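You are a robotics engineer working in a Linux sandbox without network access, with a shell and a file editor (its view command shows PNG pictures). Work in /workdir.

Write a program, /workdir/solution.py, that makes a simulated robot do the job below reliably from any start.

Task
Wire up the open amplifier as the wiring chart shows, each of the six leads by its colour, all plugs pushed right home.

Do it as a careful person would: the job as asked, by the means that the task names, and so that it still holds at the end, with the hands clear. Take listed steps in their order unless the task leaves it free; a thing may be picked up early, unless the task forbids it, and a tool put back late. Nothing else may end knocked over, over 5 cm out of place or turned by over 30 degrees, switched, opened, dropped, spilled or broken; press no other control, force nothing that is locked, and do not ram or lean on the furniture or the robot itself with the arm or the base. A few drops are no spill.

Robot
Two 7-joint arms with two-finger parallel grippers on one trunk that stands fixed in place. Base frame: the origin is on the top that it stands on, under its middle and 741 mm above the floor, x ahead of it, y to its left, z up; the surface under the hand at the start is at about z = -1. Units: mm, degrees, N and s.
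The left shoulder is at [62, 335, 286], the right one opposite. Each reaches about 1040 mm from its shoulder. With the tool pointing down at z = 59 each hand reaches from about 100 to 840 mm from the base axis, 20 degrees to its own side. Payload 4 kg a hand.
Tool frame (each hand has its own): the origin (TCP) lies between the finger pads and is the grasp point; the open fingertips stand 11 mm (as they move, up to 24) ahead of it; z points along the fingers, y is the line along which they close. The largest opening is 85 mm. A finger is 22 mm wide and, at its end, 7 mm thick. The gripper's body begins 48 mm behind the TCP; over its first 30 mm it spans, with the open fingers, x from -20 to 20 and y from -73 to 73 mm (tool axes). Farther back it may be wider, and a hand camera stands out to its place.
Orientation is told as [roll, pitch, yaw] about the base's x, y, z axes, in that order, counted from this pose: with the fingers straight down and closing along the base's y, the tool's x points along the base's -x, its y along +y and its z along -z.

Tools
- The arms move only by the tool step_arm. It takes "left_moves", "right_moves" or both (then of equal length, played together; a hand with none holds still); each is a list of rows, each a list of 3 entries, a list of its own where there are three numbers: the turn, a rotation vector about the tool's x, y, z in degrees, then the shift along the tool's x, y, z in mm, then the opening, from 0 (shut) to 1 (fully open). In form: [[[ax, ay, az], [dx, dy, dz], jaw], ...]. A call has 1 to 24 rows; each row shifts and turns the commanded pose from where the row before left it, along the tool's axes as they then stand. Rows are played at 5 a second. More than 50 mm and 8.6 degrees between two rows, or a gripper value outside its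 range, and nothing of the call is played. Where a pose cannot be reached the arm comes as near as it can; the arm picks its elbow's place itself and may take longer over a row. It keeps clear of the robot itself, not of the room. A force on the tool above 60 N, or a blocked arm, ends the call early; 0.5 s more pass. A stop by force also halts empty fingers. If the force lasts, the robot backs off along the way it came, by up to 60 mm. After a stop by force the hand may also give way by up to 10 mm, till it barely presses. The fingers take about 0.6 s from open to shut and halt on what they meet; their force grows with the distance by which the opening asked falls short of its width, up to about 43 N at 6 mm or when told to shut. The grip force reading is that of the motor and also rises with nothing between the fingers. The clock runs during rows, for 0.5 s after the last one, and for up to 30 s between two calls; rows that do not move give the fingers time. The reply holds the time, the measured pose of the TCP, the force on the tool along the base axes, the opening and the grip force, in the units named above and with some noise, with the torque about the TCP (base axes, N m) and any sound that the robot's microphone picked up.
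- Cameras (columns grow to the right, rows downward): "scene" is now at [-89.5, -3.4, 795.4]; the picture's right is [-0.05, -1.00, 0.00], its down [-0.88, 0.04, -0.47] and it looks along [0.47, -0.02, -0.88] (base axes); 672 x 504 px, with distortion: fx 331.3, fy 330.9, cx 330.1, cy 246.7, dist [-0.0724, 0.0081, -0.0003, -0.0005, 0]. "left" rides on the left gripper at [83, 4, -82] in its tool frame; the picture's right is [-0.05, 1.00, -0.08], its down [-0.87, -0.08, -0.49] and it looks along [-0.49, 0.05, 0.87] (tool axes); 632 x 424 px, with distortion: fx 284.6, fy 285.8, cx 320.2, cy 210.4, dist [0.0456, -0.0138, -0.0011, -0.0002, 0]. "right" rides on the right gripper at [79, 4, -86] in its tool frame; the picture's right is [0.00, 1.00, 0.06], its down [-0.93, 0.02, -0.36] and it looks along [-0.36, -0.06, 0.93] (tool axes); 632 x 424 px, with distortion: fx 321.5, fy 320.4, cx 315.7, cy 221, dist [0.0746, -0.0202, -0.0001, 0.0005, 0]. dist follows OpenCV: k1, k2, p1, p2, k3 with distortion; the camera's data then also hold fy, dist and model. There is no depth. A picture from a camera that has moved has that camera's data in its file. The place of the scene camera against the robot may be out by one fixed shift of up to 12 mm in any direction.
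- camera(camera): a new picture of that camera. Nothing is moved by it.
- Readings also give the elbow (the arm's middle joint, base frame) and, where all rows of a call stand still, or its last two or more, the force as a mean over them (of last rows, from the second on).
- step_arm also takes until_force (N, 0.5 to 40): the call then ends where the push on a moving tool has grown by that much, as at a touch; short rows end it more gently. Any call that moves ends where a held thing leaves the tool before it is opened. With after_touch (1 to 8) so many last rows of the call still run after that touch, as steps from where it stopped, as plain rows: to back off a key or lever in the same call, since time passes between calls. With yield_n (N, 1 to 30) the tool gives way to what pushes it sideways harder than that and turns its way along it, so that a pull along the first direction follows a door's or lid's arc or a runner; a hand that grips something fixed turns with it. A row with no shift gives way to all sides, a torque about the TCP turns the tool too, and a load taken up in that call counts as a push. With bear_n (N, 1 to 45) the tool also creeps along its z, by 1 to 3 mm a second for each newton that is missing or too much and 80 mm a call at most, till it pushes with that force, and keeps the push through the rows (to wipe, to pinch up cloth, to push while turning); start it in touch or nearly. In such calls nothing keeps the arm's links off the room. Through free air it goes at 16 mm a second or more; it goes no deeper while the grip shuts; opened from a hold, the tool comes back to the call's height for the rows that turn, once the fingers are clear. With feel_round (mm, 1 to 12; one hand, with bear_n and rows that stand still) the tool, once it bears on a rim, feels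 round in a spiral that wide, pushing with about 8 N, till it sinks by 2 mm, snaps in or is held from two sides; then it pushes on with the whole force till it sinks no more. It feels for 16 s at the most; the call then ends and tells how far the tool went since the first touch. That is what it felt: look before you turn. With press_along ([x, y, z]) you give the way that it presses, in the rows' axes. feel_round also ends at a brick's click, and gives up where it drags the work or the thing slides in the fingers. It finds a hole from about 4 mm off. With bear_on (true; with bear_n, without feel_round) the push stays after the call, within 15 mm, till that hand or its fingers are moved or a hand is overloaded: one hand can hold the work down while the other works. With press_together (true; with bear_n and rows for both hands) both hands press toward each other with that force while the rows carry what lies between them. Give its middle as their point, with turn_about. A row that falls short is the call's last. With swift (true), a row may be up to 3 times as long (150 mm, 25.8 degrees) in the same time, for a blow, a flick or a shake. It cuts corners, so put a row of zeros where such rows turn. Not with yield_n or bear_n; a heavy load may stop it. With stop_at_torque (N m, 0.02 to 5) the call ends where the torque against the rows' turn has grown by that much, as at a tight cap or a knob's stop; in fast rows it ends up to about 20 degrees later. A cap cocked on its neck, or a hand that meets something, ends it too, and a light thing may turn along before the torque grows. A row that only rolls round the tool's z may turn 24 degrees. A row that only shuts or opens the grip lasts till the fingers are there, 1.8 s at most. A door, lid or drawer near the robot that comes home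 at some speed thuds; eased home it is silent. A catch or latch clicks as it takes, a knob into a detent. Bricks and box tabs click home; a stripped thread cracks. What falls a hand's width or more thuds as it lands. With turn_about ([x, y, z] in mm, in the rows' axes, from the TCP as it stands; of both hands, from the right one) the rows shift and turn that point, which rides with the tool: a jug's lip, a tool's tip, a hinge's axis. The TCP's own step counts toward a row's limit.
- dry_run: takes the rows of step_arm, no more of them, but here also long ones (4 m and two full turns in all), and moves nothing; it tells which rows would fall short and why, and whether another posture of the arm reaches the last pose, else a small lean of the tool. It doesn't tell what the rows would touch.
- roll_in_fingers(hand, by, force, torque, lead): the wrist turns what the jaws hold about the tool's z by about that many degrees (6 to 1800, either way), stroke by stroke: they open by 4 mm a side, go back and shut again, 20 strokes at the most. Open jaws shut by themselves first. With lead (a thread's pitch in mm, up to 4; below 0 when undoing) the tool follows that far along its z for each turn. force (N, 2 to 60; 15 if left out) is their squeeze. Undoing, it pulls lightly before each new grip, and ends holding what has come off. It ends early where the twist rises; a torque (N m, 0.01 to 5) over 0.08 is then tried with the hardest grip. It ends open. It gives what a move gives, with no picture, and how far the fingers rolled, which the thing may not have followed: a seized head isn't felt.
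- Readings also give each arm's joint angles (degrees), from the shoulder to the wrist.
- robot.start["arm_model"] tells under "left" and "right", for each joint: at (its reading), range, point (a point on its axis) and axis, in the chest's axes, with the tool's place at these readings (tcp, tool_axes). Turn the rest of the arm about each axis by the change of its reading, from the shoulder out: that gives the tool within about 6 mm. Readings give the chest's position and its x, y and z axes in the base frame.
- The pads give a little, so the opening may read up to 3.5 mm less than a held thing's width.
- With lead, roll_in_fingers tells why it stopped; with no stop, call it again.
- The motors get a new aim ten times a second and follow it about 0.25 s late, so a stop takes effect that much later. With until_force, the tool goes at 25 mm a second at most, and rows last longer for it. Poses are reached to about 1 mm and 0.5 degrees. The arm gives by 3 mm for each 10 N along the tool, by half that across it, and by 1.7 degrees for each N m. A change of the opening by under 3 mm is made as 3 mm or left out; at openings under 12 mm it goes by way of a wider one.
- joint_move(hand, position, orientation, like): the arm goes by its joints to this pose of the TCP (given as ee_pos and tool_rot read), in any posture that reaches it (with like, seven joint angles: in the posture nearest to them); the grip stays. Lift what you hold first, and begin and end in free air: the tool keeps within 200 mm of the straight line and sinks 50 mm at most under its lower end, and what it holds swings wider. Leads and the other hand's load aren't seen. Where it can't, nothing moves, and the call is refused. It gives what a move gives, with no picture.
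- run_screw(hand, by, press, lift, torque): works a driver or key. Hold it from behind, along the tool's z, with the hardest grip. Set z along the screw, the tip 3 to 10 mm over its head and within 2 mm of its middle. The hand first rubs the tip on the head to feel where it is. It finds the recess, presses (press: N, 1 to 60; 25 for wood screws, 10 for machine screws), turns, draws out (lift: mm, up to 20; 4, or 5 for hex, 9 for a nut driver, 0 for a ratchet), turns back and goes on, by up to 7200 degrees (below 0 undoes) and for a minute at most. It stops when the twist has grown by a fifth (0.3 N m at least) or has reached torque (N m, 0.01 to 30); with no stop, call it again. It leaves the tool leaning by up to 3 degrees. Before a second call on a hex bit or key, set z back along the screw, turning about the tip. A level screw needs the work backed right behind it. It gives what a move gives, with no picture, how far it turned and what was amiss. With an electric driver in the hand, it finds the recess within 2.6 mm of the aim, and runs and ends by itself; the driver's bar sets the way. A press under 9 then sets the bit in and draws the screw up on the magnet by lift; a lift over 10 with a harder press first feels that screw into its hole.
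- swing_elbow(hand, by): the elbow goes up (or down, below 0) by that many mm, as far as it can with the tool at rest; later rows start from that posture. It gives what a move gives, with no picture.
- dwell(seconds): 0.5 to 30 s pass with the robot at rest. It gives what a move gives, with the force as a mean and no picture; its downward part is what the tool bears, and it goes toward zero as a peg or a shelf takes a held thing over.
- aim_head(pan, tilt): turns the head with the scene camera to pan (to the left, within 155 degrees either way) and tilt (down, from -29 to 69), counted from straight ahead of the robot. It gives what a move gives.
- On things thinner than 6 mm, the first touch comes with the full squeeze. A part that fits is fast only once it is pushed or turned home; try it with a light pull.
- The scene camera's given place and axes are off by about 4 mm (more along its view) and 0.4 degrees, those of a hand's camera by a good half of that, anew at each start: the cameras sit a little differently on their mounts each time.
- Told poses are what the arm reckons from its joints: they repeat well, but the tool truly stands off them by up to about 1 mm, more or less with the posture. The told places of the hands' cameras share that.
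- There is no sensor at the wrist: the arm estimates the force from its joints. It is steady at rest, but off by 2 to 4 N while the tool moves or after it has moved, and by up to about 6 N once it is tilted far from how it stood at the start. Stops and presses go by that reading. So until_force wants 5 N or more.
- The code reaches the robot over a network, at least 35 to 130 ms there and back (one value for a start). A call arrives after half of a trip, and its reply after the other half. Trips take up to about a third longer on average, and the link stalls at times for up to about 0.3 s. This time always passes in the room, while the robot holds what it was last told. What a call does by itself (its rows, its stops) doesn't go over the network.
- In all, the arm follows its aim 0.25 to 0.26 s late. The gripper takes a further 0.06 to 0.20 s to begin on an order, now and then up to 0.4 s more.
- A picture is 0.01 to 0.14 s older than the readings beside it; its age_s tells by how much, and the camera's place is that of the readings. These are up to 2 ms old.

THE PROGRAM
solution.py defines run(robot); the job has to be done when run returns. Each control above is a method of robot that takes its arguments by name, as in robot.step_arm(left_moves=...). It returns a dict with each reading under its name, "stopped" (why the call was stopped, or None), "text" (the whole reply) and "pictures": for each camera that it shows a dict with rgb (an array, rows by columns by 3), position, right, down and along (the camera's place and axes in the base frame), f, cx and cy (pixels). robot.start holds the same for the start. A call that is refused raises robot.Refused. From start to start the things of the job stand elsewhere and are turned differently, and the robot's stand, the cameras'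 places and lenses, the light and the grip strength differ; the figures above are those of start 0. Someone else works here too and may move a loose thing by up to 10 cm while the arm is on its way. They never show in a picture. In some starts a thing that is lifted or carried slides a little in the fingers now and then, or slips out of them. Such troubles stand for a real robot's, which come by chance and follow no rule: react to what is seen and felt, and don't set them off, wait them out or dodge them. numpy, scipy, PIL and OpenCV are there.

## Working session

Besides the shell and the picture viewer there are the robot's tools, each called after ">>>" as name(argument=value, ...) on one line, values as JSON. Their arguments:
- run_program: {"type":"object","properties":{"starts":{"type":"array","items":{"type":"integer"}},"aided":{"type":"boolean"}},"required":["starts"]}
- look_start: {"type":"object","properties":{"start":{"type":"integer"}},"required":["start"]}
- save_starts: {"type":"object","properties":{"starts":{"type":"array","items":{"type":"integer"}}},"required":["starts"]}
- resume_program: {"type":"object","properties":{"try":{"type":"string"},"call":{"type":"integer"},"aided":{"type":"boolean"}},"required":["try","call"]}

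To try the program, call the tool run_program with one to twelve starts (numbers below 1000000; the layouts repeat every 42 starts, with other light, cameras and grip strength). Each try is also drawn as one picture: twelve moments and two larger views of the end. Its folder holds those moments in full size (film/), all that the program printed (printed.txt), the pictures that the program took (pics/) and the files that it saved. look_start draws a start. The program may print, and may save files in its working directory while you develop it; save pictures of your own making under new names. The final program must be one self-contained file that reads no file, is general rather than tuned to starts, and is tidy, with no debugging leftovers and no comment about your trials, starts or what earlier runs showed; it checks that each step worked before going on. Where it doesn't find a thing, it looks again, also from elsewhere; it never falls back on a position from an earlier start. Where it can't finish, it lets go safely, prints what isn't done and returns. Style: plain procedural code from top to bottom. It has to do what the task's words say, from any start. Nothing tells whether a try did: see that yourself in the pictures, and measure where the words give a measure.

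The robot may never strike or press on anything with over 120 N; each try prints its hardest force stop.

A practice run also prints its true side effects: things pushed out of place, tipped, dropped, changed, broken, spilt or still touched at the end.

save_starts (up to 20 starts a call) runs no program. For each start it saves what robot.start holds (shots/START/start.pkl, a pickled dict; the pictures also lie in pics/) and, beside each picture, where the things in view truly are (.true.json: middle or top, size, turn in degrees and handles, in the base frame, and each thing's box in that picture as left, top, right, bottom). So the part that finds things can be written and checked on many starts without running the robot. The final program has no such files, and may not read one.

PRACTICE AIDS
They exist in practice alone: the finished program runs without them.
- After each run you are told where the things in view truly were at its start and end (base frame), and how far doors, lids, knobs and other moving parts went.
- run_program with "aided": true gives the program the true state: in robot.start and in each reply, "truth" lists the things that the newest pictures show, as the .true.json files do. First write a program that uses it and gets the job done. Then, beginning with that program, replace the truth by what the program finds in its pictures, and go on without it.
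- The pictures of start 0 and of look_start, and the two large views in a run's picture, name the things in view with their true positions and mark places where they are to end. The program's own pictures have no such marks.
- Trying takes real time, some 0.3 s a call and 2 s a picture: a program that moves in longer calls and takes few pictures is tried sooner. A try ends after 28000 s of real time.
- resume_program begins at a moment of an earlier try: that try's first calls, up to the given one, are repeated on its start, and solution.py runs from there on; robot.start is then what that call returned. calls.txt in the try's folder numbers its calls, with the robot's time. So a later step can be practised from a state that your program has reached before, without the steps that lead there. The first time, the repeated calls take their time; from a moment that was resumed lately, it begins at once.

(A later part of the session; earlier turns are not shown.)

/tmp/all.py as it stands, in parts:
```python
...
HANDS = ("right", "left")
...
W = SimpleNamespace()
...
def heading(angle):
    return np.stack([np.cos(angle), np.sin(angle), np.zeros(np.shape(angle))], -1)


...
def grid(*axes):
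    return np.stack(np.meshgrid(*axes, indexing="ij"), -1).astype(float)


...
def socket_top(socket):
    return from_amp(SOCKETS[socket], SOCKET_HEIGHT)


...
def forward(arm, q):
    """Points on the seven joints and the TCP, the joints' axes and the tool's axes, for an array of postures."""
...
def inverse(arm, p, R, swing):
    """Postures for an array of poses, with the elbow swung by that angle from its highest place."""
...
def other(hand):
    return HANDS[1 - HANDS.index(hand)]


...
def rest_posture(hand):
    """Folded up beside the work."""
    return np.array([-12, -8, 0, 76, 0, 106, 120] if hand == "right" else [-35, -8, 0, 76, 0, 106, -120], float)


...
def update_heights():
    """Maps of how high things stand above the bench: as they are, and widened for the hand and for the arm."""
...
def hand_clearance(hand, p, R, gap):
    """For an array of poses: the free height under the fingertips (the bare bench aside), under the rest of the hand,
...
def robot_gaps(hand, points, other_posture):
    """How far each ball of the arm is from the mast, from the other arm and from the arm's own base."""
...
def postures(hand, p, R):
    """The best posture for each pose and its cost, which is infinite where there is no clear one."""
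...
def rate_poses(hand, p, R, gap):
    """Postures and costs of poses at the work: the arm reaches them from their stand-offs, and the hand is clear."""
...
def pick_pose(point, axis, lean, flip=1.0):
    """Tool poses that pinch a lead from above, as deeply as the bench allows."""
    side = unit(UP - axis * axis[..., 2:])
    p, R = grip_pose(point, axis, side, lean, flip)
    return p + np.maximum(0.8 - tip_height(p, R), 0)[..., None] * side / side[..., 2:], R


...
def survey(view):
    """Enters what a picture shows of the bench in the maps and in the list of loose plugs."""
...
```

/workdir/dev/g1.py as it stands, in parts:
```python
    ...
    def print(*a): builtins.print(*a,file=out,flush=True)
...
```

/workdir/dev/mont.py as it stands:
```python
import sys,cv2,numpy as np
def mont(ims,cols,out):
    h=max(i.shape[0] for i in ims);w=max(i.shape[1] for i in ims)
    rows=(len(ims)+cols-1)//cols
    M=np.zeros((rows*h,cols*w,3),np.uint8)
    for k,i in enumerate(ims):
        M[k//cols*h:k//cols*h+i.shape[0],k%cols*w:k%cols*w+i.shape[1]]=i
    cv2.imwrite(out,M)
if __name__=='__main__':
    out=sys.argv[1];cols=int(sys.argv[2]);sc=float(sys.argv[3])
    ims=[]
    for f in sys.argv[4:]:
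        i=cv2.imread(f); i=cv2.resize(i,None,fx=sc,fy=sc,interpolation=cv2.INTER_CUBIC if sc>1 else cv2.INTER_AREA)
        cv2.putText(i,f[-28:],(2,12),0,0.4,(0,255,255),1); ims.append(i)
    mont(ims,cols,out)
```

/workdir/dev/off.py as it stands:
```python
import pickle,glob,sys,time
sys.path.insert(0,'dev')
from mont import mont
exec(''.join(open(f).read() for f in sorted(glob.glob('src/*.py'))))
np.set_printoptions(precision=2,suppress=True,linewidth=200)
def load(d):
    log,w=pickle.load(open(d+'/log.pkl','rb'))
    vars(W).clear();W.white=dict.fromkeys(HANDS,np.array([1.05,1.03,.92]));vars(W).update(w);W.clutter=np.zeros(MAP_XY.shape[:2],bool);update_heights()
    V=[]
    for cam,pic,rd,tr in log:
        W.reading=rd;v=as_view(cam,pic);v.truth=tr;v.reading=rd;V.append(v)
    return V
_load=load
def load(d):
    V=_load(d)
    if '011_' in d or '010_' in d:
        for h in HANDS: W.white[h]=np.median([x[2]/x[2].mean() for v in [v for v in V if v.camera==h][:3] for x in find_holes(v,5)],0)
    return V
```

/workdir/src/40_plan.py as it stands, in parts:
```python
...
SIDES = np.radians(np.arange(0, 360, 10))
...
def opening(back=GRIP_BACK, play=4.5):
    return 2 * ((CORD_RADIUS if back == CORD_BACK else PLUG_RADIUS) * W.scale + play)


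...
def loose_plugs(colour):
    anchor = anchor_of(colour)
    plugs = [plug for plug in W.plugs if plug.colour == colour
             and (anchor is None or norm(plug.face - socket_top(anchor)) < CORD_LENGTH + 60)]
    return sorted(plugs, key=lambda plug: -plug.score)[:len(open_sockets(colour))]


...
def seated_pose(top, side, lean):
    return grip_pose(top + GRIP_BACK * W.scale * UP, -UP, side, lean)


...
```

```bash
cd /workdir && for s in 42 44 45 48; do echo == $s; grep -v refine runs/021_start$s/log.txt | grep -B7 INSPECT | grep -v "pick\|find" | cut -c1-150; done; grep -B5 "^ 1417.*PUSH" runs/021_start51/log.txt | cut -c1-150;  grep -h "STOP\|REFUSED\|thud" runs/021_start4[2-9]/log.txt runs/021_start5[012]/log.txt | cut -c1-200
```

```text
== 42
  840  956   move ('right', '[186. 134.   5.] h74 t0 s1.80', 'back 12 lean 0 flip 1 cost 2.7', array([207.5, 123.7,  26.3]))
  875  985   take_up [ 9.   0.  32.9] back 19.3 gap 13.3 33.8 tip z 0.95 ([186.0, 138.0, 5.0], 90) call 488
  875  985   route sock 2 side 70 way False [  6.  45.   0. 130. -72.  51.  -7.] 2.2 rank 0/4
  889 1027     sight #87 [0. 0. 0.] []
  890 1031     sight #88 [0. 0. 0.] []
  891 1033   PUSH 2 False left probes 0 shoulder 0 lean 40.0 tip 0.95 err None call 496
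  912 1098   heard thud
  921 1105 INSPECT #90 set() [-87.2  57.4]
--
 2522 2986   move ('right', '[103. 127.   8.] h158 t-11 s1.66', 'back 12 lean 0 flip 1 cost 13.5', array([ 65.6, 157. ,  23.5]))
 2532 2999   take_up [13.  -0.  18.6] back 12.5 gap 12.9 33.8 tip z 1.78 ([98.0, 129.0, 7.0], 85) call 1479
 2562 3042   take_up FAILED back 19.3 gap 21.7 0.0 tip z 165.65 ([141.0, 118.0, 53.0], 1) call 1501
 2568 3047 INSPECT #247 set() [-41.   9.]
== 44
  509  585   take_up [10.5  0.  31.6] back 19.3 gap 13.7 28.6 tip z 0.85 ([130.0, -139.0, 0.0], 90) call 303
  509  585   route sock 9 side -50 way False [  8.  55.  -0. 100. -48.  70. -23.] 1.4 rank 0/4
  519  608     sight #50 [0. 0. 0.] []
  520  611     sight #51 [0. 0. 0.] []
  521  613   PUSH 9 False right probes 0 shoulder 0 lean 35.0 tip 0.85 err None call 310
  544  649 INSPECT #53 set() [ -7.2 -45.9]
== 45
 1080 1196     touch 16 [ 0.2  5.3 13.9] 4.6 ([268.0, 149.0, 59.0], 1)
 1083 1202     probe [0.8 0.5 9.9] 0.8 ([267.0, 144.0, 55.0], 2)
 1089 1215   heard snap
 1091 1217     bear 19 13.6 peak 16.4 [ 1.4  0.5 -0.3] 1.2 ([266.0, 144.0, 45.0], 2)
 1091 1217   PUSH 0 True right probes 1 shoulder 0 lean 35.0 tip 0.44 err (array([-1. ,  0.2, 10. ]), 2, 2) call 632
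 1093 1224   heard pop
 1096 1236   heard pop, thud
 1107 1252 INSPECT #107 {1} [49.  -1.2]
== 48
  883  843   take_up [ 6.9  0.  32.3] back 19.3 gap 12.0 34.4 tip z 1.34 ([154.0, 49.0, -3.0], 89) call 423
  883  844   route sock 9 side -50 way False [ 18.  55.   0.  95. -51.  66. -31.] 0.5 rank 0/10
  891  863     sight #78 [0.6 4.4 0.3] [5]
  892  867     sight #79 [0.8 4.4 0.5] [5]
  897  875     touch 16 [-0.9  5.4  2.5] 3.5 ([366.0, 24.0, 46.0], 1)
  897  875   PUSH 9 False right probes 0 shoulder 0 lean 40.0 tip 1.34 err None call 432
  919  910 INSPECT #81 set() [  9.8 -26.1]
--
 2444 2765   route sock 4 side 50 way (-72, 225) [ 28.  44.   0. 105. -47.  50. -40.] 19.5 rank 0/17
 2444 2770   heard pop
 2447 2770   pull_out True 12.0
 2456 2791     sight #208 [0. 0. 0.] []
 2457 2797     sight #209 [0. 0. 0.] []
 2458 2800   PUSH 4 False left probes 0 shoulder 0 lean 55.0 tip 3.4 err None call 1359
 2462 2811   STAND ASIDE [ 391.  -258.2   31.4]
 2486 2834 INSPECT #212 set() [-4.7 43.7]
--
 2509 2850   take_up [ 3.6  0.  33.5] back 19.3 gap 12.0 35.1 tip z 8.51 ([417.0, -200.0, 1.0], 64) call 1384
 2509 2851   route sock 4 side -19 way (-144, 225) [ 40.  61.  -0.  67. -12.  90. -15.] 21.2 rank 0/22
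 2518 2866     sight #216 [0. 0. 0.] []
 2519 2870     sight #217 [0. 0. 0.] []
 2520 2872   PUSH 4 False left probes 0 shoulder 0 lean 50.0 tip 8.51 err None call 1391
 2524 2880   STAND ASIDE [ 186.3 -169.4   35.2]
 2536 2891 INSPECT #219 set() [  5.5 -16.5]
 1399 1733     refine #129 (array([-0. , -0.3]), 0)
 1405 1736   take_up [ 3.3 -0.  33.7] back 19.3 gap 12.8 28.7 tip z 0.34 None call 868
 1405 1737   route sock 11 side 170 way (-48, 235) [ 72.  40.  -0. 115.  79.  31.  46.] 5.1 rank 0/21
 1416 1757     sight #130 [0. 0. 0.] []
 1416 1760     sight #131 [0. 0. 0.] []
 1417 1762   PUSH 11 False left probes 0 shoulder 0 lean 55.0 tip 0.34 err None call 875
  202  225   STOP step_arm degrees)
  208  227   STOP step_arm degrees)
  210  229   heard thud
  211  231   STOP step_arm degrees)
  912 1098   heard thud
 1022 1215   REFUSED joint_move it found no way there; nothing moved
 2311 2780   REFUSED joint_move it found no way there; nothing moved
 2657 3128   STOP step_arm stopped in row 14 (right hand): the held thing left the tool; the commanded pose is now the measured one
  295  341   STOP step_arm stopped in row 1 (right hand): the force on the tool passed its limit at 62 N (the readings are from after the stop); the commanded pose is now the measured one
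 2324 2670   STOP step_arm stopped in row 1 (left hand): the held thing left the tool; the commanded pose is now the measured one
  884  994   STOP step_arm  degrees)
  891  996   STOP step_arm  degrees)
  892  997   heard thud
  893  998   STOP step_arm  degrees)
 1096 1236   heard pop, thud
  680  709   REFUSED joint_move it found no way there; nothing moved
 2537 3034   REFUSED joint_move it found no way there; nothing moved
  478  408   REFUSED joint_move it found no way there; nothing moved
 1563 1784   REFUSED joint_move it found no way there; nothing moved
  123  106   REFUSED joint_move it found no way there; nothing moved
 1651 1767   REFUSED joint_move it found no way there; nothing moved
 1670 1788   STOP step_arm stopped in row 16 (right hand): the arm was blocked; the commanded pose is now the measured one
  583  718   STOP step_arm stopped in row 5 (right hand): the held thing left the tool; the commanded pose is now the measured one
  611  737   REFUSED joint_move it found no way there; nothing moved
 1107 1360   STOP step_arm stopped in row 1 (right hand): the force on the tool passed its limit at 62 N (the readings are from after the stop); the commanded pose is now the measured one
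 1684 2065   STOP step_arm stopped in row 6 (left hand): the arm was blocked; the commanded pose is now the measured one
 1247 1550   heard thud
  674  775   REFUSED joint_move it found no way there; nothing moved
```

```bash
cd /workdir && cat > dev/flow.sh <<'EOF'
grep -v "refine\|sight\|touch\|probe\b\|bear\|heard snap\|take_standing True\|pull_out True\|heard pop$" runs/$1/log.txt | awk -v a=$2 -v b=$3 '$1>=a && $1<=b' | cut -c1-6,12- | sed -e 's/np.float64//g; s/\.0\b//g; s/  */ /g; s/array//g; s/ err .*call/ call/; s/ back [0-9.]* gap.* tip z/ tip/' | cut -c1-${4:-150}
EOF
sh dev/flow.sh 021_start50 80 480 | grep -v "pick None\|move None"
```

```text
 81 study True [312.9 441. ] 3.73 -1.66 1.075 [([1.6, 0.8, 0.1]), ([-2.2, 1.9, 4.5])] {'white': 2, 'yellow': 2, 'red': 2, 'green': 2, 'blue': 2, 'purp
 81 pick ('left', '[132. 590. 5.] h-52 t0 s1.79', 'lean 50 gap 22 cost 18.1 onward 16.3 sock 8')
 91 find yellow True #14 ['[ 57. 591. 5.] h-83 t0 s1.80', '[131. 590. 5.] h-55 t0 s1.80'] [([58, 590, 4], 90), ([132, 589, 4], 90)]
 91 pick ('left', '[131. 590. 5.] h-55 t0 s1.80', 'lean 50 gap 22 cost 18.1 onward 16.3 sock 8')
 112 take_up [ 8.5 0. 34.6] tip -0.87 ([132, 589, 4], 90) call 41
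 112 route sock 8 side 10 way (180, 258) [-20. 50. 0. 90. 6. 80. 6.] 16.3 rank 0/22
 135 PUSH 8 True left probes 1 shoulder 0 lean 50 tip -0.87 call 61
 154 find yellow True #20 ['[155. 488. 12.] h-168 t38 s1.79'] [([156, 488, 12], 53), ([342, 470, 57], 1)]
 154 PULL ('left', 8, (55), (17.665225985452448))
 170 route sock 8 side 0 way (119, 258) [-16. 46. 0. 96. 10. 72. 11.] 17.7 rank 0/23
 194 PUSH 8 True left probes 1 shoulder 0 lean 55 tip -0.87 call 100
 212 find yellow True #26 ['[262. 646. 12.] h124 t38 s1.80'] [([263, 646, 12], 52), ([342, 469, 57], 0)]
 212 PULL ('left', 8, (55), (19.104156417763413))
 225 route sock 8 side -30 way (84, 225) [ -5. 42. 0. 105. 22. 64. 20.] 19 rank 0/24
 250 PUSH 8 True left probes 1 shoulder 0 lean 55 tip -0.87 call 138
 267 find yellow True #32 ['[338. 656. 13.] h104 t45 s1.78'] [([338, 656, 14], 44), ([342, 470, 57], 0)]
 267 PULL ('left', 8, (50), (19.15994768962511))
 283 route sock 8 side 100 way (-72, 258) [-55. 43. 0. 110. -31. 62. -21.] 19.2 rank 0/19
 307 PUSH 8 True left probes 1 shoulder 0 lean 50 tip -0.87 call 175
 318 no view left [393.7 308.1 5.2]
 318 no view right [393.7 308.1 5.2]
 318 no view left [393.7 308.1 5.2]
 318 no view right [393.7 308.1 5.2]
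 322 no view right [ 92.4 351.2 5.2]
 322 no view left [ 92.4 351.2 5.2]
 326 find yellow False #38 [] [([446, 371, 4], 90), ([342, 470, 57], 0)]
 326 PULL ('left', 8, (55), (19.29583406579454))
 338 route sock 8 side 59 way (180, 258) [-39. 45. -0. 98. -12. 71. -13.] 19.3 rank 0/18
 362 PUSH 8 True left probes 1 shoulder 0 lean 55 tip -0.87 call 212
 382 find yellow True #44 ['[177. 477. 11.] h-170 t31 s1.60'] [([177, 477, 10], 58), ([342, 470, 57], 0)]
 382 PULL ('left', 8, (40), (21.03928686385241))
 395 route sock 8 side -50 way (119, 258) [ 7. 49. 0. 106. 34. 69. 17.] 20.8 rank 0/10
 420 PUSH 8 True left probes 1 shoulder 0 lean 40 tip -0.87 call 250
 440 find yellow True #51 ['[231. 631. 13.] h142 t42 s1.73'] [([231, 631, 13], 47), ([342, 470, 57], 0)]
 440 PULL ('left', 8, (55), (21.091356137384444))
 454 route sock 8 side -30 way (-144, 193) [ -5. 42. 0. 105. 22. 64. 20.] 20.6 rank 0/21
 478 PUSH 8 True left probes 1 shoulder 0 lean 55 tip -0.87 call 289
```

```bash
cd /workdir && cat > dev/pics.py <<'EOF'
import sys,pickle,cv2,numpy as np
sys.path.insert(0,'dev')
from mont import mont
log,w=pickle.load(open('runs/'+sys.argv[1]+'/log.pkl','rb'));sc=float(sys.argv[2]);ims=[]
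for n in sys.argv[3:]:
    i=cv2.resize(np.asarray(log[int(n)][1]['rgb'],np.uint8)[...,::-1],None,fx=sc,fy=sc,interpolation=cv2.INTER_AREA);cv2.putText(i,n,(2,14),0,0.5,(0,255,255),1);ims.append(i)
mont(ims,min(len(ims),int(2.01/sc)),'/tmp/m.png')
EOF
python dev/pics.py 021_start50 0.66 19 20 21 30 31 40
```

```text
(no output)
```

View /tmp/m.png

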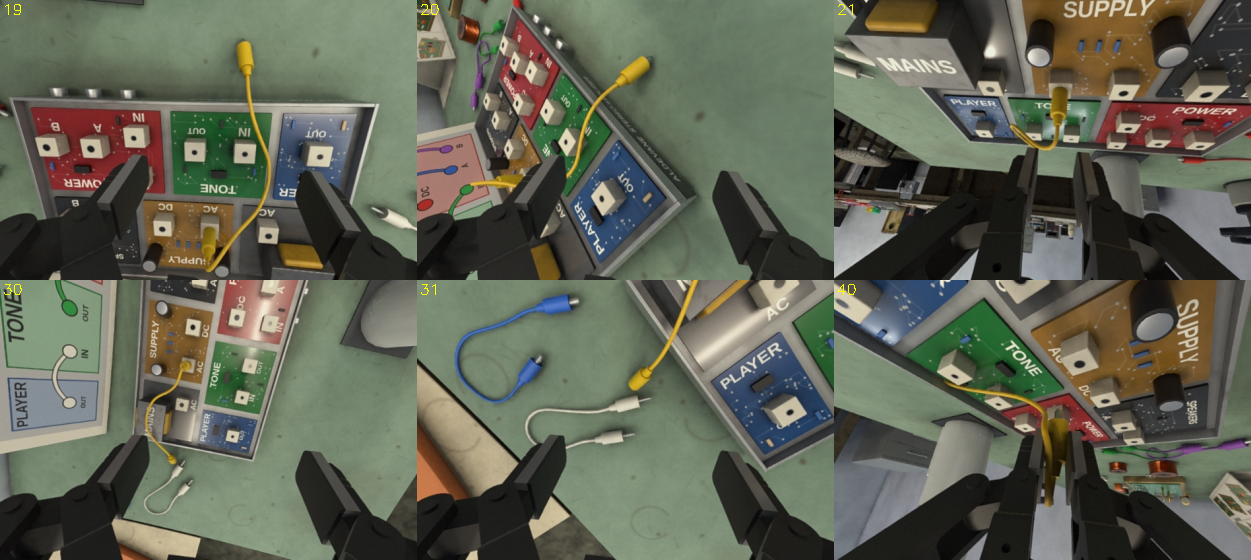

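```bash
cd /workdir && cat > dev/t15.py <<'EOF'
exec(open('dev/off.py').read())
V=load('runs/021_start50');W.seated={};update_heights();print(W.chart,W.arm['left'].low,W.arm['left'].high,W.arm['left'].lengths,W.arm['left'].shoulder)
for seated in ({},{8:'yellow'}):
  W.seated=seated;update_heights()
  for hand in HANDS:
    for lean in (35,45,55,62,70):
        p,R=seated_pose(socket_top(7),heading(SIDES),np.full(36,float(lean)))
        q,c=postures(hand,p,R);t,b,l=hand_clearance(hand,p,R,opening());c2=rate_poses(hand,p,R,opening())[1]
        print(hand,lean,''.join('t' if t[i]<=0 else 'b' if b[i]<=3 else 'q' if not np.isfinite(c[i]) else 's' if not np.isfinite(c2[i]) else '%d'%min(c2[i],9) for i in range(36)))
EOF
python dev/t15.py
```

```text
namespace(foot=array([485.72, 425.3 ]), yaw=np.float64(0.012302487800320705), scale=np.float64(1.2914359336594998), lean=np.float64(0.5260135812111468)) [-168. -119. -168.   18. -168. -111. -168.] [168. 119. 168. 141. 168. 111. 168.] [420.79 314.35 309.5 ] [ 59.8 330.  285.7]
right 35 tttttttttttttttttbbbbbbbbttttttttttt
right 45 ttttttttttttttttttqqqqqttttttttttttt
right 55 ttttttttttttttttttqqqqqttttttttttttt
right 62 ttttttttttttttttttqqqqqttttttttttttt
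right 70 ttttttttttttttttttqqqqqttttttttttttt
left 35 tttttttttttttttttqqqqbbbbttttttttttt
left 45 ttttttttttttttttttqqqqqttttttttttttt
left 55 ttttttttttttttttttqqqqqttttttttttttt
left 62 ttttttttttttttttttqqqqqttttttttttttt
left 70 tttttttttttttttttt2qqqqttttttttttttt
right 35 tttttttttttttttttbbbbbbbbttttttttttt
right 45 ttttttttttttttttttqqqqqttttttttttttt
right 55 ttttttttttttttttttqqqqqttttttttttttt
right 62 ttttttttttttttttttqqqqqttttttttttttt
right 70 ttttttttttttttttttqqqqqttttttttttttt
left 35 tttttttttttttttttqqqqbbbbttttttttttt
left 45 ttttttttttttttttttqqqqqttttttttttttt
left 55 ttttttttttttttttttqqqqqttttttttttttt
left 62 ttttttttttttttttttqqqqqttttttttttttt
left 70 tttttttttttttttttt5qqqqttttttttttttt
```

```bash
cd /workdir && sh dev/flow.sh 021_start42 195 640 | grep -v "pick None\|move None" | cut -c1-135 | head -60; sh dev/flow.sh 021_start47 2420 2600 | cut -c1-150 | head -20
```

```text
 195 take_up [ 9.7 0. 31.4] tip 1.24 ([469, 297, 5], 90) call 90
 195 route sock 7 side 170 way (59, 184) [83. 56. 0. 94. 69. 61. 34.] 11.7 rank 1/7
 202 STOP step_arm degrees)
 208 STOP step_arm degrees)
 210 heard thud
 211 dry right hand would fall short: row 1, 2, 3 (row 1: joint 4 at its end (1 is at the shoulder); short by 10 mm and 0 degrees; no c
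 211 dry right hand would fall short: row 1, 2, 3 (row 1: joint 4 at its end (1 is at the shoulder); short by 10 mm and 0 degrees; no c
 211 STOP step_arm degrees)
 218 pick ('left', '[429. 295. 8.] h-126 t13 s1.80', 'lean 45 gap 22 cost 12 onward 9.6 sock 7')
 232 find yellow True #26 ['[499. 291. 5.] h-126 t0 s1.71'] [([522, 296, 8], 100), ([497, 290, 6], 87)]
 232 move ('left', '[499. 291. 5.] h-126 t0 s1.71', 'back 12 lean -25 flip -1 cost 11.8', ([415.3, 385.2, 25.7]))
 246 take_up FAILED tip 161.47 ([498, 289, 5], 90) call 114
 254 find yellow True #29 ['[500. 290. 5.] h-124 t0 s1.80'] [([526, 295, 7], 99), ([498, 289, 5], 90)]
 254 move ('right', '[500. 290. 5.] h-124 t0 s1.80', 'back 12 lean -25 flip -1 cost 14.5', ([288.8, 282.2, 25.7]))
 275 take_up [-16.9 -0. 17.7] tip 3.77 ([498, 289, 5], 90) call 129
 308 find yellow True #32 ['[500. 290. 5.] h-124 t0 s1.80', '[292. 275. 7.] h146 t8 s1.79'] [([507, 276, 5], 90), ([291, 276, 7], 82)]
 308 pick ('right', '[292. 275. 7.] h146 t8 s1.79', 'lean 45 gap 22 cost 8.8 onward 7.6 sock 7')
 322 take_up [ 6.7 0. 33.9] tip 4.38 ([291, 276, 7], 83) call 151
 322 dry right hand would fall short: row 9, 10, 11, 12, 13, 14, 15, 16, 17, 18, 19, 20 (row 9: the arm would meet the other arm; short
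 322 route sock 7 side -149 way (108, 184) [ 69. 42. 0. 124. 129. 35. 15.] 8.5 rank 1/3
 355 PUSH 7 False right probes 1 shoulder 0 lean 45 tip 4.38 call 179
 359 STAND ASIDE [394.7 305.5 35.7]
 382 find yellow True #39 ['[400. 302. 9.] h10 t19 s1.71', '[373. 296. 7.] h-123 t-7 s1.61'] [([371, 294, 5], 90), ([402, 302, 8], 77)]
 382 pick ('right', '[400. 302. 9.] h10 t19 s1.71', 'lean 50 gap 22 cost 10.5 onward 8.8 sock 7')
 396 take_up [ 5.9 0. 34.1] tip 6.7 ([402, 303, 8], 76) call 200
 396 route sock 7 side -140 way (119, 245) [ 62. 39. 0. 124. 146. 25. 14.] 8.8 rank 0/9
 429 PUSH 7 False right probes 1 shoulder 0 lean 50 tip 6.7 call 227
 433 STAND ASIDE [283.6 336.3 38.8]
 455 find yellow True #46 ['[345. 263. 5.] h-5 t0 s1.78', '[289. 329. 5.] h-155 t0 s1.69'] [([347, 264, 5], 90), ([287, 328, 5], 90)]
 455 pick ('left', '[289. 329. 5.] h-155 t0 s1.69', 'lean 45 gap 22 cost 13.2 onward 11.5 sock 7')
 484 take_up [ 7.1 -0. 33.7] tip 1.01 ([287, 328, 5], 90) call 250
 484 route sock 7 side -140 way (59, 215) [ 67. 44. 0. 118. 58. 53. 22.] 11.5 rank 0/13
 510 PUSH 7 True left probes 1 shoulder 0 lean 45 tip 1.01 call 270
 527 find yellow True #52 ['[465. 254. 9.] h33 t15 s1.80'] [([465, 254, 8], 73), ([393, 123, 56], 1)]
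 527 move ('right', '[465. 254. 9.] h33 t15 s1.80', 'back 39 lean 25 flip 1 cost 4.7', ([321.2, 237.7, 38.6]))
 551 take_up [32.9 0. 37.2] tip 13.1 ([464, 254, 7], 78) call 291
 571 find yellow True #56 ['[327. 264. 9.] h72 t19 s1.72'] [([327, 265, 9], 71), ([392, 123, 56], 1)]
 571 pick ('right', '[327. 264. 9.] h72 t19 s1.72', 'lean 40 gap 22 cost 0.7 onward 0 sock 8')
 582 take_up [ 9.2 0. 33.1] tip 8.16 ([326, 266, 9], 71) call 313
 582 route sock 8 side -40 way False [ 23. 59. -0. 79. -45. 76. -38.] 0 rank 0/13
 604 PUSH 8 True right probes 1 shoulder 0 lean 40 tip 8.16 call 334
 626 find red True #62 ['[109. -9. 5.] h53 t0 s1.80'] [([110, -8, 5], 90), ([99, -64, 5], 91)]
 626 pick ('right', '[ 340. -176. 5.] h105 t0 s1.77', 'lean 45 gap 22 cost 4.4 onward 2.4 sock 3')
 639 find green True #64 ['[ 268. -240. 5.] h53 t0 s1.80', '[ 341. -177. 5.] h102 t0 s1.80'] [([271, -236, 5], 90), ([341, -173, 5], 90
 639 pick ('right', '[ 341. -177. 5.] h102 t0 s1.80', 'lean 40 gap 22 cost 4.5 onward 2.6 sock 3')
 2420 PUSH 7 False right probes 1 shoulder 1 lean 55 tip 0.43 call 1456
 2424 STAND ASIDE [453.2 336.9 43.8]
 2439 find yellow True #196 ['[463. 285. 4.] h35 t0 s1.80'] [([464, 285, 5], 90), ([470, 364, 5], 90)]
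 2439 pick ('right', '[463. 285. 4.] h35 t0 s1.80', 'lean 40 gap 22 cost 18.3 onward 17.3 sock 7')
 2457 take_up [ 7.7 -0. 35.3] tip 3.89 ([461, 283, 5], 89) call 1475
 2457 route sock 7 side 180 way (59, 221) [ 78. 50. -0. 105. 81. 49. 32.] 17.3 rank 0/5
 2471 PUSH 7 False right probes 0 shoulder 0 lean 40 tip 3.89 call 1484
 2475 STAND ASIDE [552.2 260. 39.5]
 2522 find yellow False #208 [] [([451, 93, 41], 51), ([467, 10, 38], 77)]
 2534 find white True #211 ['[268. 249. 4.] h116 t0 s1.79'] [([266, 252, 5], 90), ([315, 88, 54], 0)]
 2534 pick None
 2534 move ('right', '[268. 249. 4.] h116 t0 s1.79', 'back 12 lean 25 flip 1 cost 1.3', ([234.8, 237.1, 29.4]))
 2537 REFUSED joint_move it found no way there; nothing moved
 2553 take_up [ 7.3 -0. 25.4] tip 0.75 ([266, 253, 5], 90) call 1529
 2570 find white True #214 ['[238. 232. 4.] h134 t0 s1.71'] [([235, 234, 5], 90), ([315, 88, 54], 0)]
 2570 pick ('left', '[238. 232. 4.] h134 t0 s1.71', 'lean 35 gap 22 cost 7.3 onward 2 sock 0')
 2570 move ('right', '[238. 232. 4.] h134 t0 s1.71', 'back 12 lean 25 flip 1 cost 1.4', ([227.4, 242.4, 28.8]))
 2583 take_up [ 7.5 0. 26.2] tip 1.35 ([235, 234, 5], 90) call 1551
 2598 find white True #217 ['[233. 235. 4.] h134 t0 s1.77'] [([230, 237, 4], 90), ([315, 88, 54], 0)]
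 2598 pick ('left', '[233. 235. 4.] h134 t0 s1.77', 'lean 35 gap 22 cost 6.1 onward 2 sock 0')
```

```bash
cd /workdir && python dev/pics.py 021_start53 0.66 77 78 79 80 81 82; python - <<'EOF'
import pickle
log,w=pickle.load(open('/workdir/runs/021_start53/log.pkl','rb'))
for n in range(77,84): print(n,log[n][0],log[n][2]['time'],log[n][2]['right_ee_pos'],[(t['centre'],t.get('tilt')) for t in log[n][3] if t['name']=='blue plug'])
log,w=pickle.load(open('/workdir/runs/021_start47/log.pkl','rb'))
for n in range(199,204): print(n,log[n][0],log[n][2]['time'],log[n][2]['right_ee_pos'],[(t['centre'],t.get('tilt')) for t in log[n][3] if t['name']=='yellow plug'])
EOF
grep -h -A1 "^  202.*STOP" runs/021_start42/log.txt; grep -h "STOP" runs/017*/log.txt | head -5
```

```text
77 right 865.1 [213.3, -9.7, 248.7] [([81.0, -57.0, 83.0], 3), ([141.0, -37.0, 210.0], 46)]
78 scene 875.9 [320.0, -383.8, 503.9] [([247.0, -521.0, 346.0], 3), ([283.0, -468.0, 470.0], 47)]
79 scene 878.5 [320.0, -383.8, 504.0] [([247.0, -521.0, 346.0], 3), ([283.0, -468.0, 470.0], 47)]
80 scene 881.4 [320.0, -383.8, 504.0] [([247.0, -521.0, 346.0], 3), ([283.0, -468.0, 470.0], 48)]
81 right 887.2 [95.9, -96.9, 125.5] [([343.0, -140.0, 0.0], 66), ([205.0, -72.0, 84.0], 17)]
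82 right 891.4 [112.7, -110.2, 242.8] [([264.0, -155.0, 82.0], 14), ([228.0, -129.0, 209.0], 44)]
83 right 894.8 [119.4, 78.7, 230.7] [([250.0, 88.0, 73.0], 3), ([184.0, 100.0, 200.0], 48)]
199 right 2466.5 [387.3, 113.9, 104.6] [([409.0, 114.0, 92.0], 2), ([444.0, 199.0, 19.0], 13)]
200 right 2484.7 [322.6, -30.1, 269.8] [([451.0, 93.0, 41.0], 51), ([467.0, 10.0, 38.0], 77)]
201 right 2487.7 [463.3, 204.1, 132.6] [([451.0, 93.0, 41.0], 51), ([467.0, 10.0, 38.0], 77)]
202 right 2490.0 [463.2, 204.3, 253.4] [([451.0, 93.0, 41.0], 51), ([467.0, 10.0, 38.0], 77)]
203 right 2495.0 [390.6, -340.4, 242.9] [([451.0, 93.0, 41.0], 51), ([467.0, 10.0, 38.0], 77)]
  202  225   STOP step_arm degrees)
right joints allow a turn about the tool's z of: [280.0, -60.0]
 1046 1123   STOP step_arm  degrees)
  387  366   STOP step_arm stopped in row 3 (right hand): the held thing left the tool; the commanded pose is now the measured one
  997 1123   STOP step_arm stopped in row 8 (right hand): the held thing left the tool; the commanded pose is now the measured one
 1488 1693   STOP step_arm stopped in row 1 (left hand): the held thing left the tool; the commanded pose is now the measured one
 1798 2104   STOP step_arm stopped in row 3 (right hand): the held thing left the tool; the commanded pose is now the measured one
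```

View /tmp/m.png

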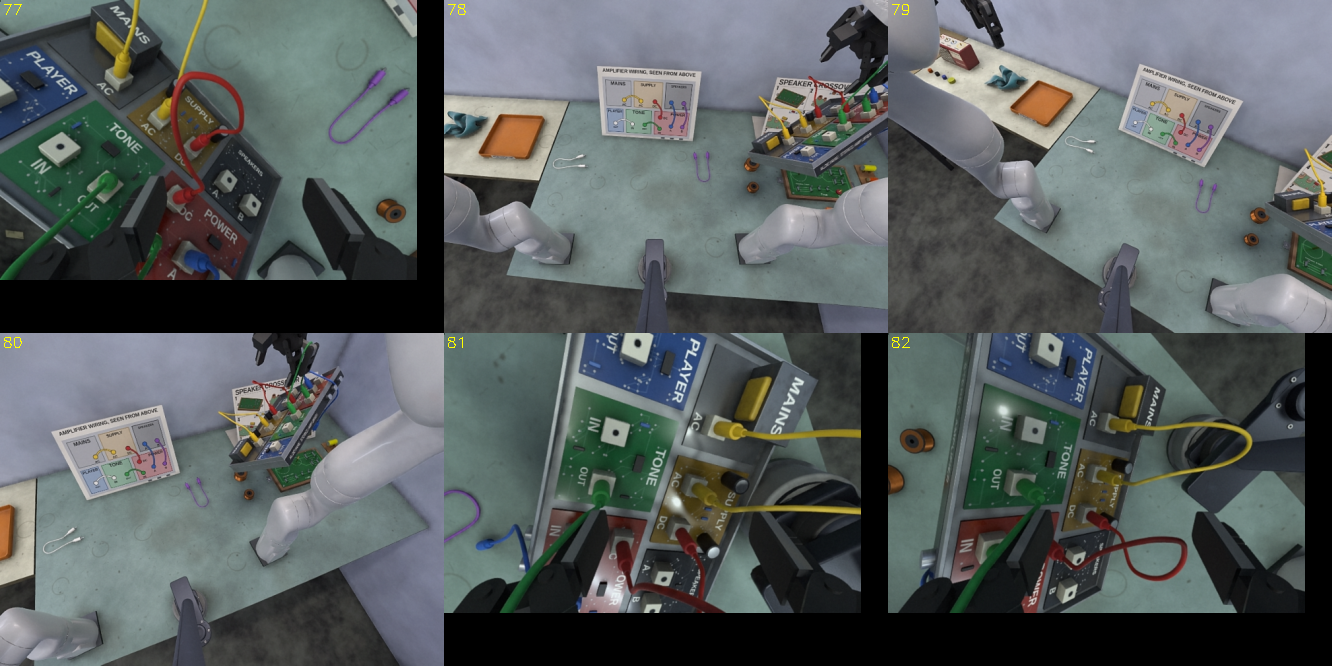

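```bash
cd /workdir && python - <<'EOF'
import pickle,numpy as np
np.set_printoptions(precision=2,suppress=True,linewidth=200)
log,w=pickle.load(open('/workdir/runs/021_start53/log.pkl','rb'))
for n in list(range(71,86)): print(n,log[n][0],log[n][2]['right_contact_force'],log[n][2]['right_ft_torque'],log[n][2]['right_tool_rot'])
print(log[77][2]['text'])
EOF
grep -h "out of reach" -r runs/*/printed.txt runs/*/log.txt | head -3 | cut -c1-400
```

```text
71 right [-3.4, 1.9, 0.5] [-0.16, -0.53, 0.15] [-7.2, 24.1, -43.0]
72 right [-1.0, -0.8, -0.1] [0.12, -0.12, -0.23] [-32.1, -10.1, -64.0]
73 right [0.4, 0.8, -1.3] [0.08, -0.02, 0.03] [-15.9, -13.6, -1.5]
74 right [-3.5, -0.9, -0.8] [-0.17, -0.1, -0.26] [0.1, 55.2, -28.0]
75 right [-1.0, -0.1, -2.3] [-0.09, -0.04, 0.06] [0.1, -35.2, -160.0]
76 right [-2.5, -0.6, -1.3] [0.12, -0.27, 0.12] [-0.2, -34.8, -159.8]
77 right [-0.8, 2.7, -27.8] [-1.87, -1.47, -0.22] [3.9, 11.4, -139.3]
78 scene [1.4, 1.9, -30.7] [0.27, -1.89, -0.02] [8.3, -3.2, -72.4]
79 scene [1.5, 1.9, -30.6] [0.27, -1.87, -0.02] [8.3, -3.2, -72.4]
80 scene [1.3, 2.0, -30.4] [0.26, -1.89, -0.01] [8.3, -3.2, -72.4]
81 right [0.3, 1.5, -18.6] [0.31, 1.09, -0.16] [1.9, 12.4, 60.3]
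82 right [-1.2, 0.1, -31.6] [1.38, 0.84, 0.01] [2.9, 11.7, 40.4]
83 right [-0.6, 0.1, -30.1] [1.48, 0.46, 0.12] [2.3, 12.2, 20.7]
84 right [-0.3, 0.5, -30.7] [1.16, 1.25, -0.14] [3.1, 11.8, 40.4]
85 left [0.7, 1.3, -28.1] [0.27, -1.64, -0.05] [8.1, -3.1, -72.2]
time: 865.1
left_ee_pos: [279.0, 481.4, 512.6]
left_tool_rot: [5.3, -2.8, -25.3]
left_contact_force: [2.0, 0.2, -0.1]
left_mean force: [1.95, -0.02, -0.05]
left_ft_torque: [-0.13, 0.25, 0.06]
left_finger_gap: 84.8
left_grasp_force: 0.0
left_joint angles: [-31.6, -8.0, 2.4, 76.0, 0.6, 106.0, -120.6]
left_elbow: [8.1, 304.0, 703.0]
right_ee_pos: [213.3, -9.7, 248.7]
right_tool_rot: [3.9, 11.4, -139.3]
right_contact_force: [-0.8, 2.7, -27.8]
right_mean force: [-0.84, 2.49, -28.25]
right_ft_torque: [-1.87, -1.47, -0.22]
right_finger_gap: 81.2
right_grasp_force: 0.1
right_joint angles: [69.5, 5.0, -3.0, 114.2, 12.0, 53.7, -38.7]
right_elbow: [78.0, -297.9, 705.0]
right joints allow a turn about the tool's z of: [140.0, -210.0]
chest position: [-0.0, -0.1, 285.8]
chest axes: [[1.0, 0.0, -0.0002], [0.0, 1.0, 0.0], [0.0002, 0.0, 1.0]]
head pan, tilt: [8.2, 60.4]
touch t 19.3 [302.7, -201.9, 180.9] [14.1, 39.8, -84.5] F [-2.5, 0.2, -0.8] gap 25.5 0.0 ['right hand out of reach, approached as far as the arm can: row 5 (row 5: joint 4 at its end (1 is at the shoulder); short by 3.0 mm and 1.0 degrees)']
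 t 20.1 [303.7, -201.9, 181.8] [13.5, 39.8, -85.9] F [-2.2, 0.2, -1.8] gap 25.5 0.1 ['right hand out of reach, approached as far as the arm can: row 1 (row 1: joint 4 at its end (1 is at the shoulder); short by 1.0 mm and 6.0 degrees)']
lift t 22.2 [303.4, -202.8, 180.4] [13.5, 39.8, -85.9] F [-1.8, 0.2, -1.4] gap 0.0 34.6 ['right hand out of reach, approached as far as the arm can: row 1 (row 1: joint 4 at its end (1 is at the shoulder); short by 23.0 mm and 7.0 degrees)']
```

```bash
cd /workdir && grep -A3 "find red" runs/021_start42/log.txt | cut -c1-170 | head -24; grep -A4 "find red" runs/017_start0/log.txt | cut -c1-170 | head -12; python dev/pics.py 021_start42 0.66 6 7 8 62 63 13
```

```text
  626  721 find red True #62 ['[109.  -9.   5.] h53 t0 s1.80'] [([110.0, -8.0, 5.0], 90), ([99.0, -64.0, 5.0], 91)]
  626  722   pick None
  626  723   move None
  626  725   pick ('right', '[ 340. -176.    5.] h105 t0 s1.77', 'lean 45 gap 22 cost 4.4 onward 2.4 sock 3')
--
 1974 2306 find red True #177 ['[110.  -8.   5.] h52 t0 s1.80', '[89. -9.  5.] h77 t0 s1.78'] [([89.0, -2.0, 5.0], 90), ([98.0, -61.0, 6.0], 92)]
 1974 2308   pick None
 1974 2309   move None
 1974 2309   pick None
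--
 2359 2819 find red True #219 ['[110.  -8.   5.] h52 t0 s1.80', '[88. -7.  5.] h78 t0 s1.78'] [([89.0, -2.0, 5.0], 90), ([98.0, -61.0, 6.0], 92)]
 2359 2821   pick None
 2359 2822   move None
 2359 2822   pick None
  446  389 find red True #50 ['[109.  -9.   6.] h54 t0 s1.80', '[102. -63.   6.] h146 t0 s1.68'] [([110.0, -8.0, 5.0], 90), ([99.0, -64.0, 5.0], 91)]
  446  390   pick ('left', '[102. -63.   6.] h146 t0 s1.68', 'lean 50 gap 22 cost 2.5 onward 0.9 sock 4')
  468  403     refine #51 (array([-4.2, -1.7]), 1)
  474  407   take_up [ 5.5 -0.  34.6] back 19.3 gap 13.1 42.7 tip z 1.14 ([99.0, -64.0, 5.0], 91) call 232
  474  407   route sock 4 side -90 way (156, 270) [65. 59.  0. 68. 16. 90. 20.] 0.9
--
  518  460 find red True #56 ['[229.  44.  11.] h-164 t29 s1.59'] [([229.0, 44.0, 11.0], 61), ([324.0, -6.0, 56.0], 1)]
  518  460   pick None
  518  461   move ('right', '[229.  44.  11.] h-164 t29 s1.59', 'back 12 lean 25 flip 1 cost 1.4', array([191.8,  91.4,  30.1]))
  534  469     refine #57 (array([-0.1,  0. ]), 0)
  539  473   take_up [ 7.6  0.  25.9] back 12.5 gap 13.1 42.9 tip z 7.78 ([229.0, 43.0, 11.0], 61) call 267
  555  490 find red True #59 ['[193.  88.  10.] h173 t22 s1.80'] [([193.0, 89.0, 9.0], 67), ([324.0, -7.0, 56.0], 1)]
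```

View /tmp/m.png

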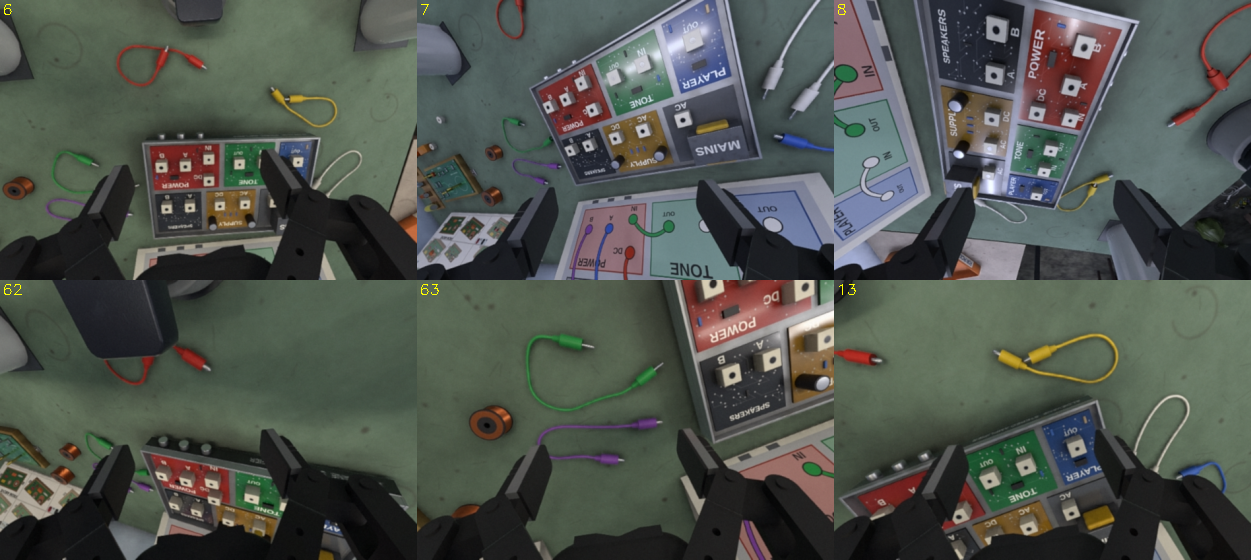

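```bash
cd /workdir && for s in 42 44 45 46 48 49; do echo == $s; grep -B2 "take_up FAILED" runs/021_start$s/log.txt | grep -v "^--\|pick None\|find" | cut -c1-6,12- | sed -e 's/\.0\b//g; s/  */ /g; s/array//g; s/cost.*//; s/call.*//' | tr '\n' ' ' | sed 's/\(take_up FAILED[^(]*([^)]*)\)/\1\n/g; s/\(take_up FAILED[^(]*None\)/\1\n/g' | cut -c1-230 | head -9; done; cat > dev/t16.py <<'EOF'
exec(open('dev/off.py').read())
V=load('runs/021_start42');W.seated={7:'yellow',8:'yellow'};W.amp_middle=np.array([356.9,37.7]);W.amp_yaw=np.radians(-4.53);update_heights()
W.tried_sides=[];W.tried_landings=[];W.tried_grips=[];W.plugs=[]
survey(V[62]);plug=loose_plugs('red')[0]
leans, flips = grid((-45, -25, 0, 25, 45), (1, -1)).reshape(-1, 2).T
for hand in HANDS:
    p,R=pick_pose(plug.face-12.5*plug.axis,plug.axis,leans,flips)
    print(postures(hand,p,R)[1],*hand_clearance(hand,p,R,22)[:2],sep='\n')
    q=inverse(W.arm[hand],p,R,0.);print(q[:4],robot_gaps(hand,forward(W.arm[hand],q[:4])[0],rest_posture(other(hand))).round())
EOF
python dev/t16.py
```

```text
== 42
 232 move ('left', '[499. 291. 5.] h-126 t0 s1.71', 'back 12 lean -25 flip -1   239 refine #27 (([ 0.2, -0.6]), 1)  246 take_up FAILED back 12.5 gap 21.7 0.1 tip z 161.47 ([498, 289, 5], 90)
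   1162 pick ('right', '[209. 268. 12.] h170 t36 s1.58', 'lean 45 gap 22   1169 refine #106 (([ 1.8, -0.6]), 2)  1179 take_up FAILED back 19.3 gap 22 0 tip z 172.8 ([219, 134, 53], 1)
   1438 move ('left', '[422. 289. 5.] h-25 t0 s1.72', 'back 39 lean -25 flip 1   1458 refine #134 (([2.8, 2.8]), 7)  1468 take_up FAILED back 39 gap 12.2 0 tip z 157.47 ([425, 288, 5], 90)
   1480 pick ('left', '[439. 298. 12.] h-43 t42 s1.74', 'lean 40 gap 22   1486 refine #137 (([ 1.7, -1. ]), -3)  1496 take_up FAILED back 19.3 gap 22 0 tip z 173.58 ([440, 296, 5], 90)
   2231 move ('right', '[110. 151. 5.] h145 t0 s1.64', 'back 12 lean 0 flip 1   2236 refine #200 (([ 0.4, -0.1]), 0)  2243 take_up FAILED back 12.5 gap 21.7 0.1 tip z 168.9 ([181, 89, 53], 2)
   2252 move ('right', '[108. 148. 5.] h139 t0 s1.64', 'back 39 lean 0 flip 1   2256 refine #204 (([ 0. , -0.2]), 0)  2264 take_up FAILED back 39 gap 12.2 0 tip z 163.6 ([181, 89, 53], 1)
   2271 move ('right', '[108. 145. 5.] h135 t0 s1.63', 'back 12 lean 0 flip 1   2274 refine #208 (([0.3, 0. ]), -1)  2281 take_up FAILED back 12.5 gap 22.8 0.1 tip z 167.1 ([181, 89, 53], 2)
   2292 move ('right', '[106. 143. 5.] h131 t0 s1.63', 'back 39 lean 0 flip 1   2299 refine #212 (([ 0.2, -0. ]), -1)  2306 take_up FAILED back 39 gap 12.2 0.1 tip z 172.08 ([181, 89, 53], 1)
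   2320 move ('right', '[113. 141. 5.] h132 t0 s1.64', 'back 12 lean 0 flip 1   2330 refine #216 (([ 0.3, -1.1]), 0)  2337 take_up FAILED back 12.5 gap 22 0 tip z 164.32 ([181, 89, 53], 2)
== 44
 755 pick ('right', '[ 155. -178. 0.] h171 t0 s1.80', 'lean 35 gap 22   769 refine #72 (([-0.4, 0.2]), 0)  779 take_up FAILED back 19.3 gap 22.8 0 tip z 154.22 ([297, -122, 52], 1)
   1804 move ('left', '[ 151. -179. 0.] h174 t0 s1.80', 'back 39 lean 0 flip 1   1809 refine #166 (([ 0.7, -0.5]), 0)  1819 take_up FAILED back 39 gap 12.2 0 tip z 161.49 ([150, -177, 0], 90)
  
== 45
 848 move ('right', '[242. 235. -1.] h-38 t0 s1.77', 'back 12 lean 0 flip 1   860 refine #86 None  860 take_up FAILED back 12.5 gap 21.9 0 tip z 70.91 ([263, 226, -3], 90)
  
== 46
 434 move ('right', '[222. 64. 9.] h164 t30 s1.60', 'back 12 lean 0 flip 1   439 refine #44 (([ 3.7, -0.3]), 0)  445 take_up FAILED back 12.5 gap 21.6 0 tip z 177.17 ([222, 64, 8], 60)
  
== 48
 160 move ('right', '[220. 268. 1.] h156 t25 s1.64', 'back 39 lean 25 flip 1   178 refine #19 (([-0.8, 0.3]), 1)  188 take_up FAILED back 39 gap 12 0 tip z 179.43 ([219, 269, -2], 82)
   198 move ('right', '[219. 269. -0.] h156 t13 s1.61', 'back 39 lean 25 flip 1   208 refine #22 (([ 0.4, -0.4]), 0)  219 take_up FAILED back 39 gap 12 0.1 tip z 170.03 ([218, 267, -2], 84)
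   229 move ('left', '[219. 266. 0.] h151 t19 s1.42', 'back 39 lean 45 flip -1   247 refine #25 None  247 take_up FAILED back 39 gap 20.7 0 tip z 78.11 ([218, 267, -2], 84)
   261 move ('right', '[218. 265. 1.] h150 t25 s1.42', 'back 39 lean 45 flip 1   278 refine #28 (([1. , 0.7]), -2)  289 take_up FAILED back 39 gap 12 0 tip z 175.15 ([218, 267, -2], 84)
   299 move ('right', '[219. 261. -3.] h167 t0 s1.43', 'back 39 lean 0 flip -1   317 refine #31 (([2.8, 7.5]), -20)  326 take_up FAILED back 39 gap 12.3 0 tip z 166.05 ([217, 266, -2], 85)
   341 move ('left', '[218. 264. 2.] h146 t28 s1.36', 'back 39 lean 45 flip -1   368 refine #34 None  368 take_up FAILED back 39 gap 20.3 0.1 tip z 86.31 ([217, 266, -2], 85)
   382 move ('right', '[217. 264. -3.] h148 t0 s1.37', 'back 39 lean 0 flip -1   407 refine #37 (([0.9, 0.7]), -2)  415 take_up FAILED back 39 gap 11.6 0 tip z 165.81 ([217, 267, -2], 85)
   431 move ('left', '[218. 267. -3.] h151 t0 s1.40', 'back 39 lean 45 flip 1   456 refine #40 (([ 0.5, -0.3]), -6)  464 take_up FAILED back 39 gap 12 0.1 tip z 152.03 ([218, 265, -3], 89)
   782 move ('right', '[210. 65. -0.] h138 t15 s1.79', 'back 12 lean 0 flip 1   794 refine #68 None  794 take_up FAILED back 12.5 gap 21.3 0.1 tip z 69.39 ([222, 68, 5], 47)
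== 49
 181 move ('left', '[233. 350. -2.] h44 t0 s1.80', 'back 12 lean -45 flip 1   200 refine #19 None  200 take_up FAILED back 12.5 gap 21.6 0.1 tip z 59.01 ([235, 351, 0], 92)
  
[1.14 1.95  inf  inf  inf  inf  inf  inf  inf  inf]
[100.96 100.96 100.96 100.96 100.96 100.96 -82.77 -82.77 -94.07 -94.07]
[  16.09   25.35  -66.83  -66.83  -74.54  -74.54  -80.36  -80.36 -742.83 -742.83]
[[ 69.43  58.93  -0.    86.84 -12.14  78.23  -9.62]
 [ 69.43  58.93  -0.    86.84 -12.14  78.23 170.38]
 [ 72.85  45.25  -0.   106.04 -10.63  52.8  -12.09]
 [ 72.85  45.25  -0.   106.04 -10.63  52.8  167.91]] [[166. 159. 182. 194. 179. 154. 127. 140. 118.  59.  17.  40.]
 [166. 159. 182. 194. 179. 154. 127. 140. 117.  59.  17.  40.]
 [176. 159. 164. 163. 163. 166. 148. 134.  87.  29.  -5.  38.]
 [176. 159. 164. 163. 163. 166. 148. 134.  87.  29.  -5.  38.]]
[inf inf inf inf inf inf inf inf inf inf]
[100.96 100.96 100.96 100.96 100.96 100.96 -82.77 -82.77 -94.07 -94.07]
[  17.11   25.35  -66.83  -66.83  -74.54  -74.54  -80.36  -80.36 -742.83 -742.83]
[[  39.75   51.86   -0.    143.9  -107.21   47.7    21.53]
 [  39.75   51.86   -0.    143.9  -107.21   47.7  -158.47]
 [  60.05   37.31    0.    140.75 -108.59   24.32   -4.36]
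 [  60.05   37.31    0.    140.75 -108.59   24.32  175.64]] [[258. 288. 332. 313. 291. 169. 139. 152. 117.  59.  18.  41.]
 [258. 288. 332. 313. 291. 169. 139. 152. 117.  59.  18.  41.]
 [216. 214. 226. 217. 205. 181. 160. 134.  87.  29.  -4.  38.]
 [216. 214. 226. 217. 205. 181. 160. 134.  87.  29.  -4.  38.]]
```

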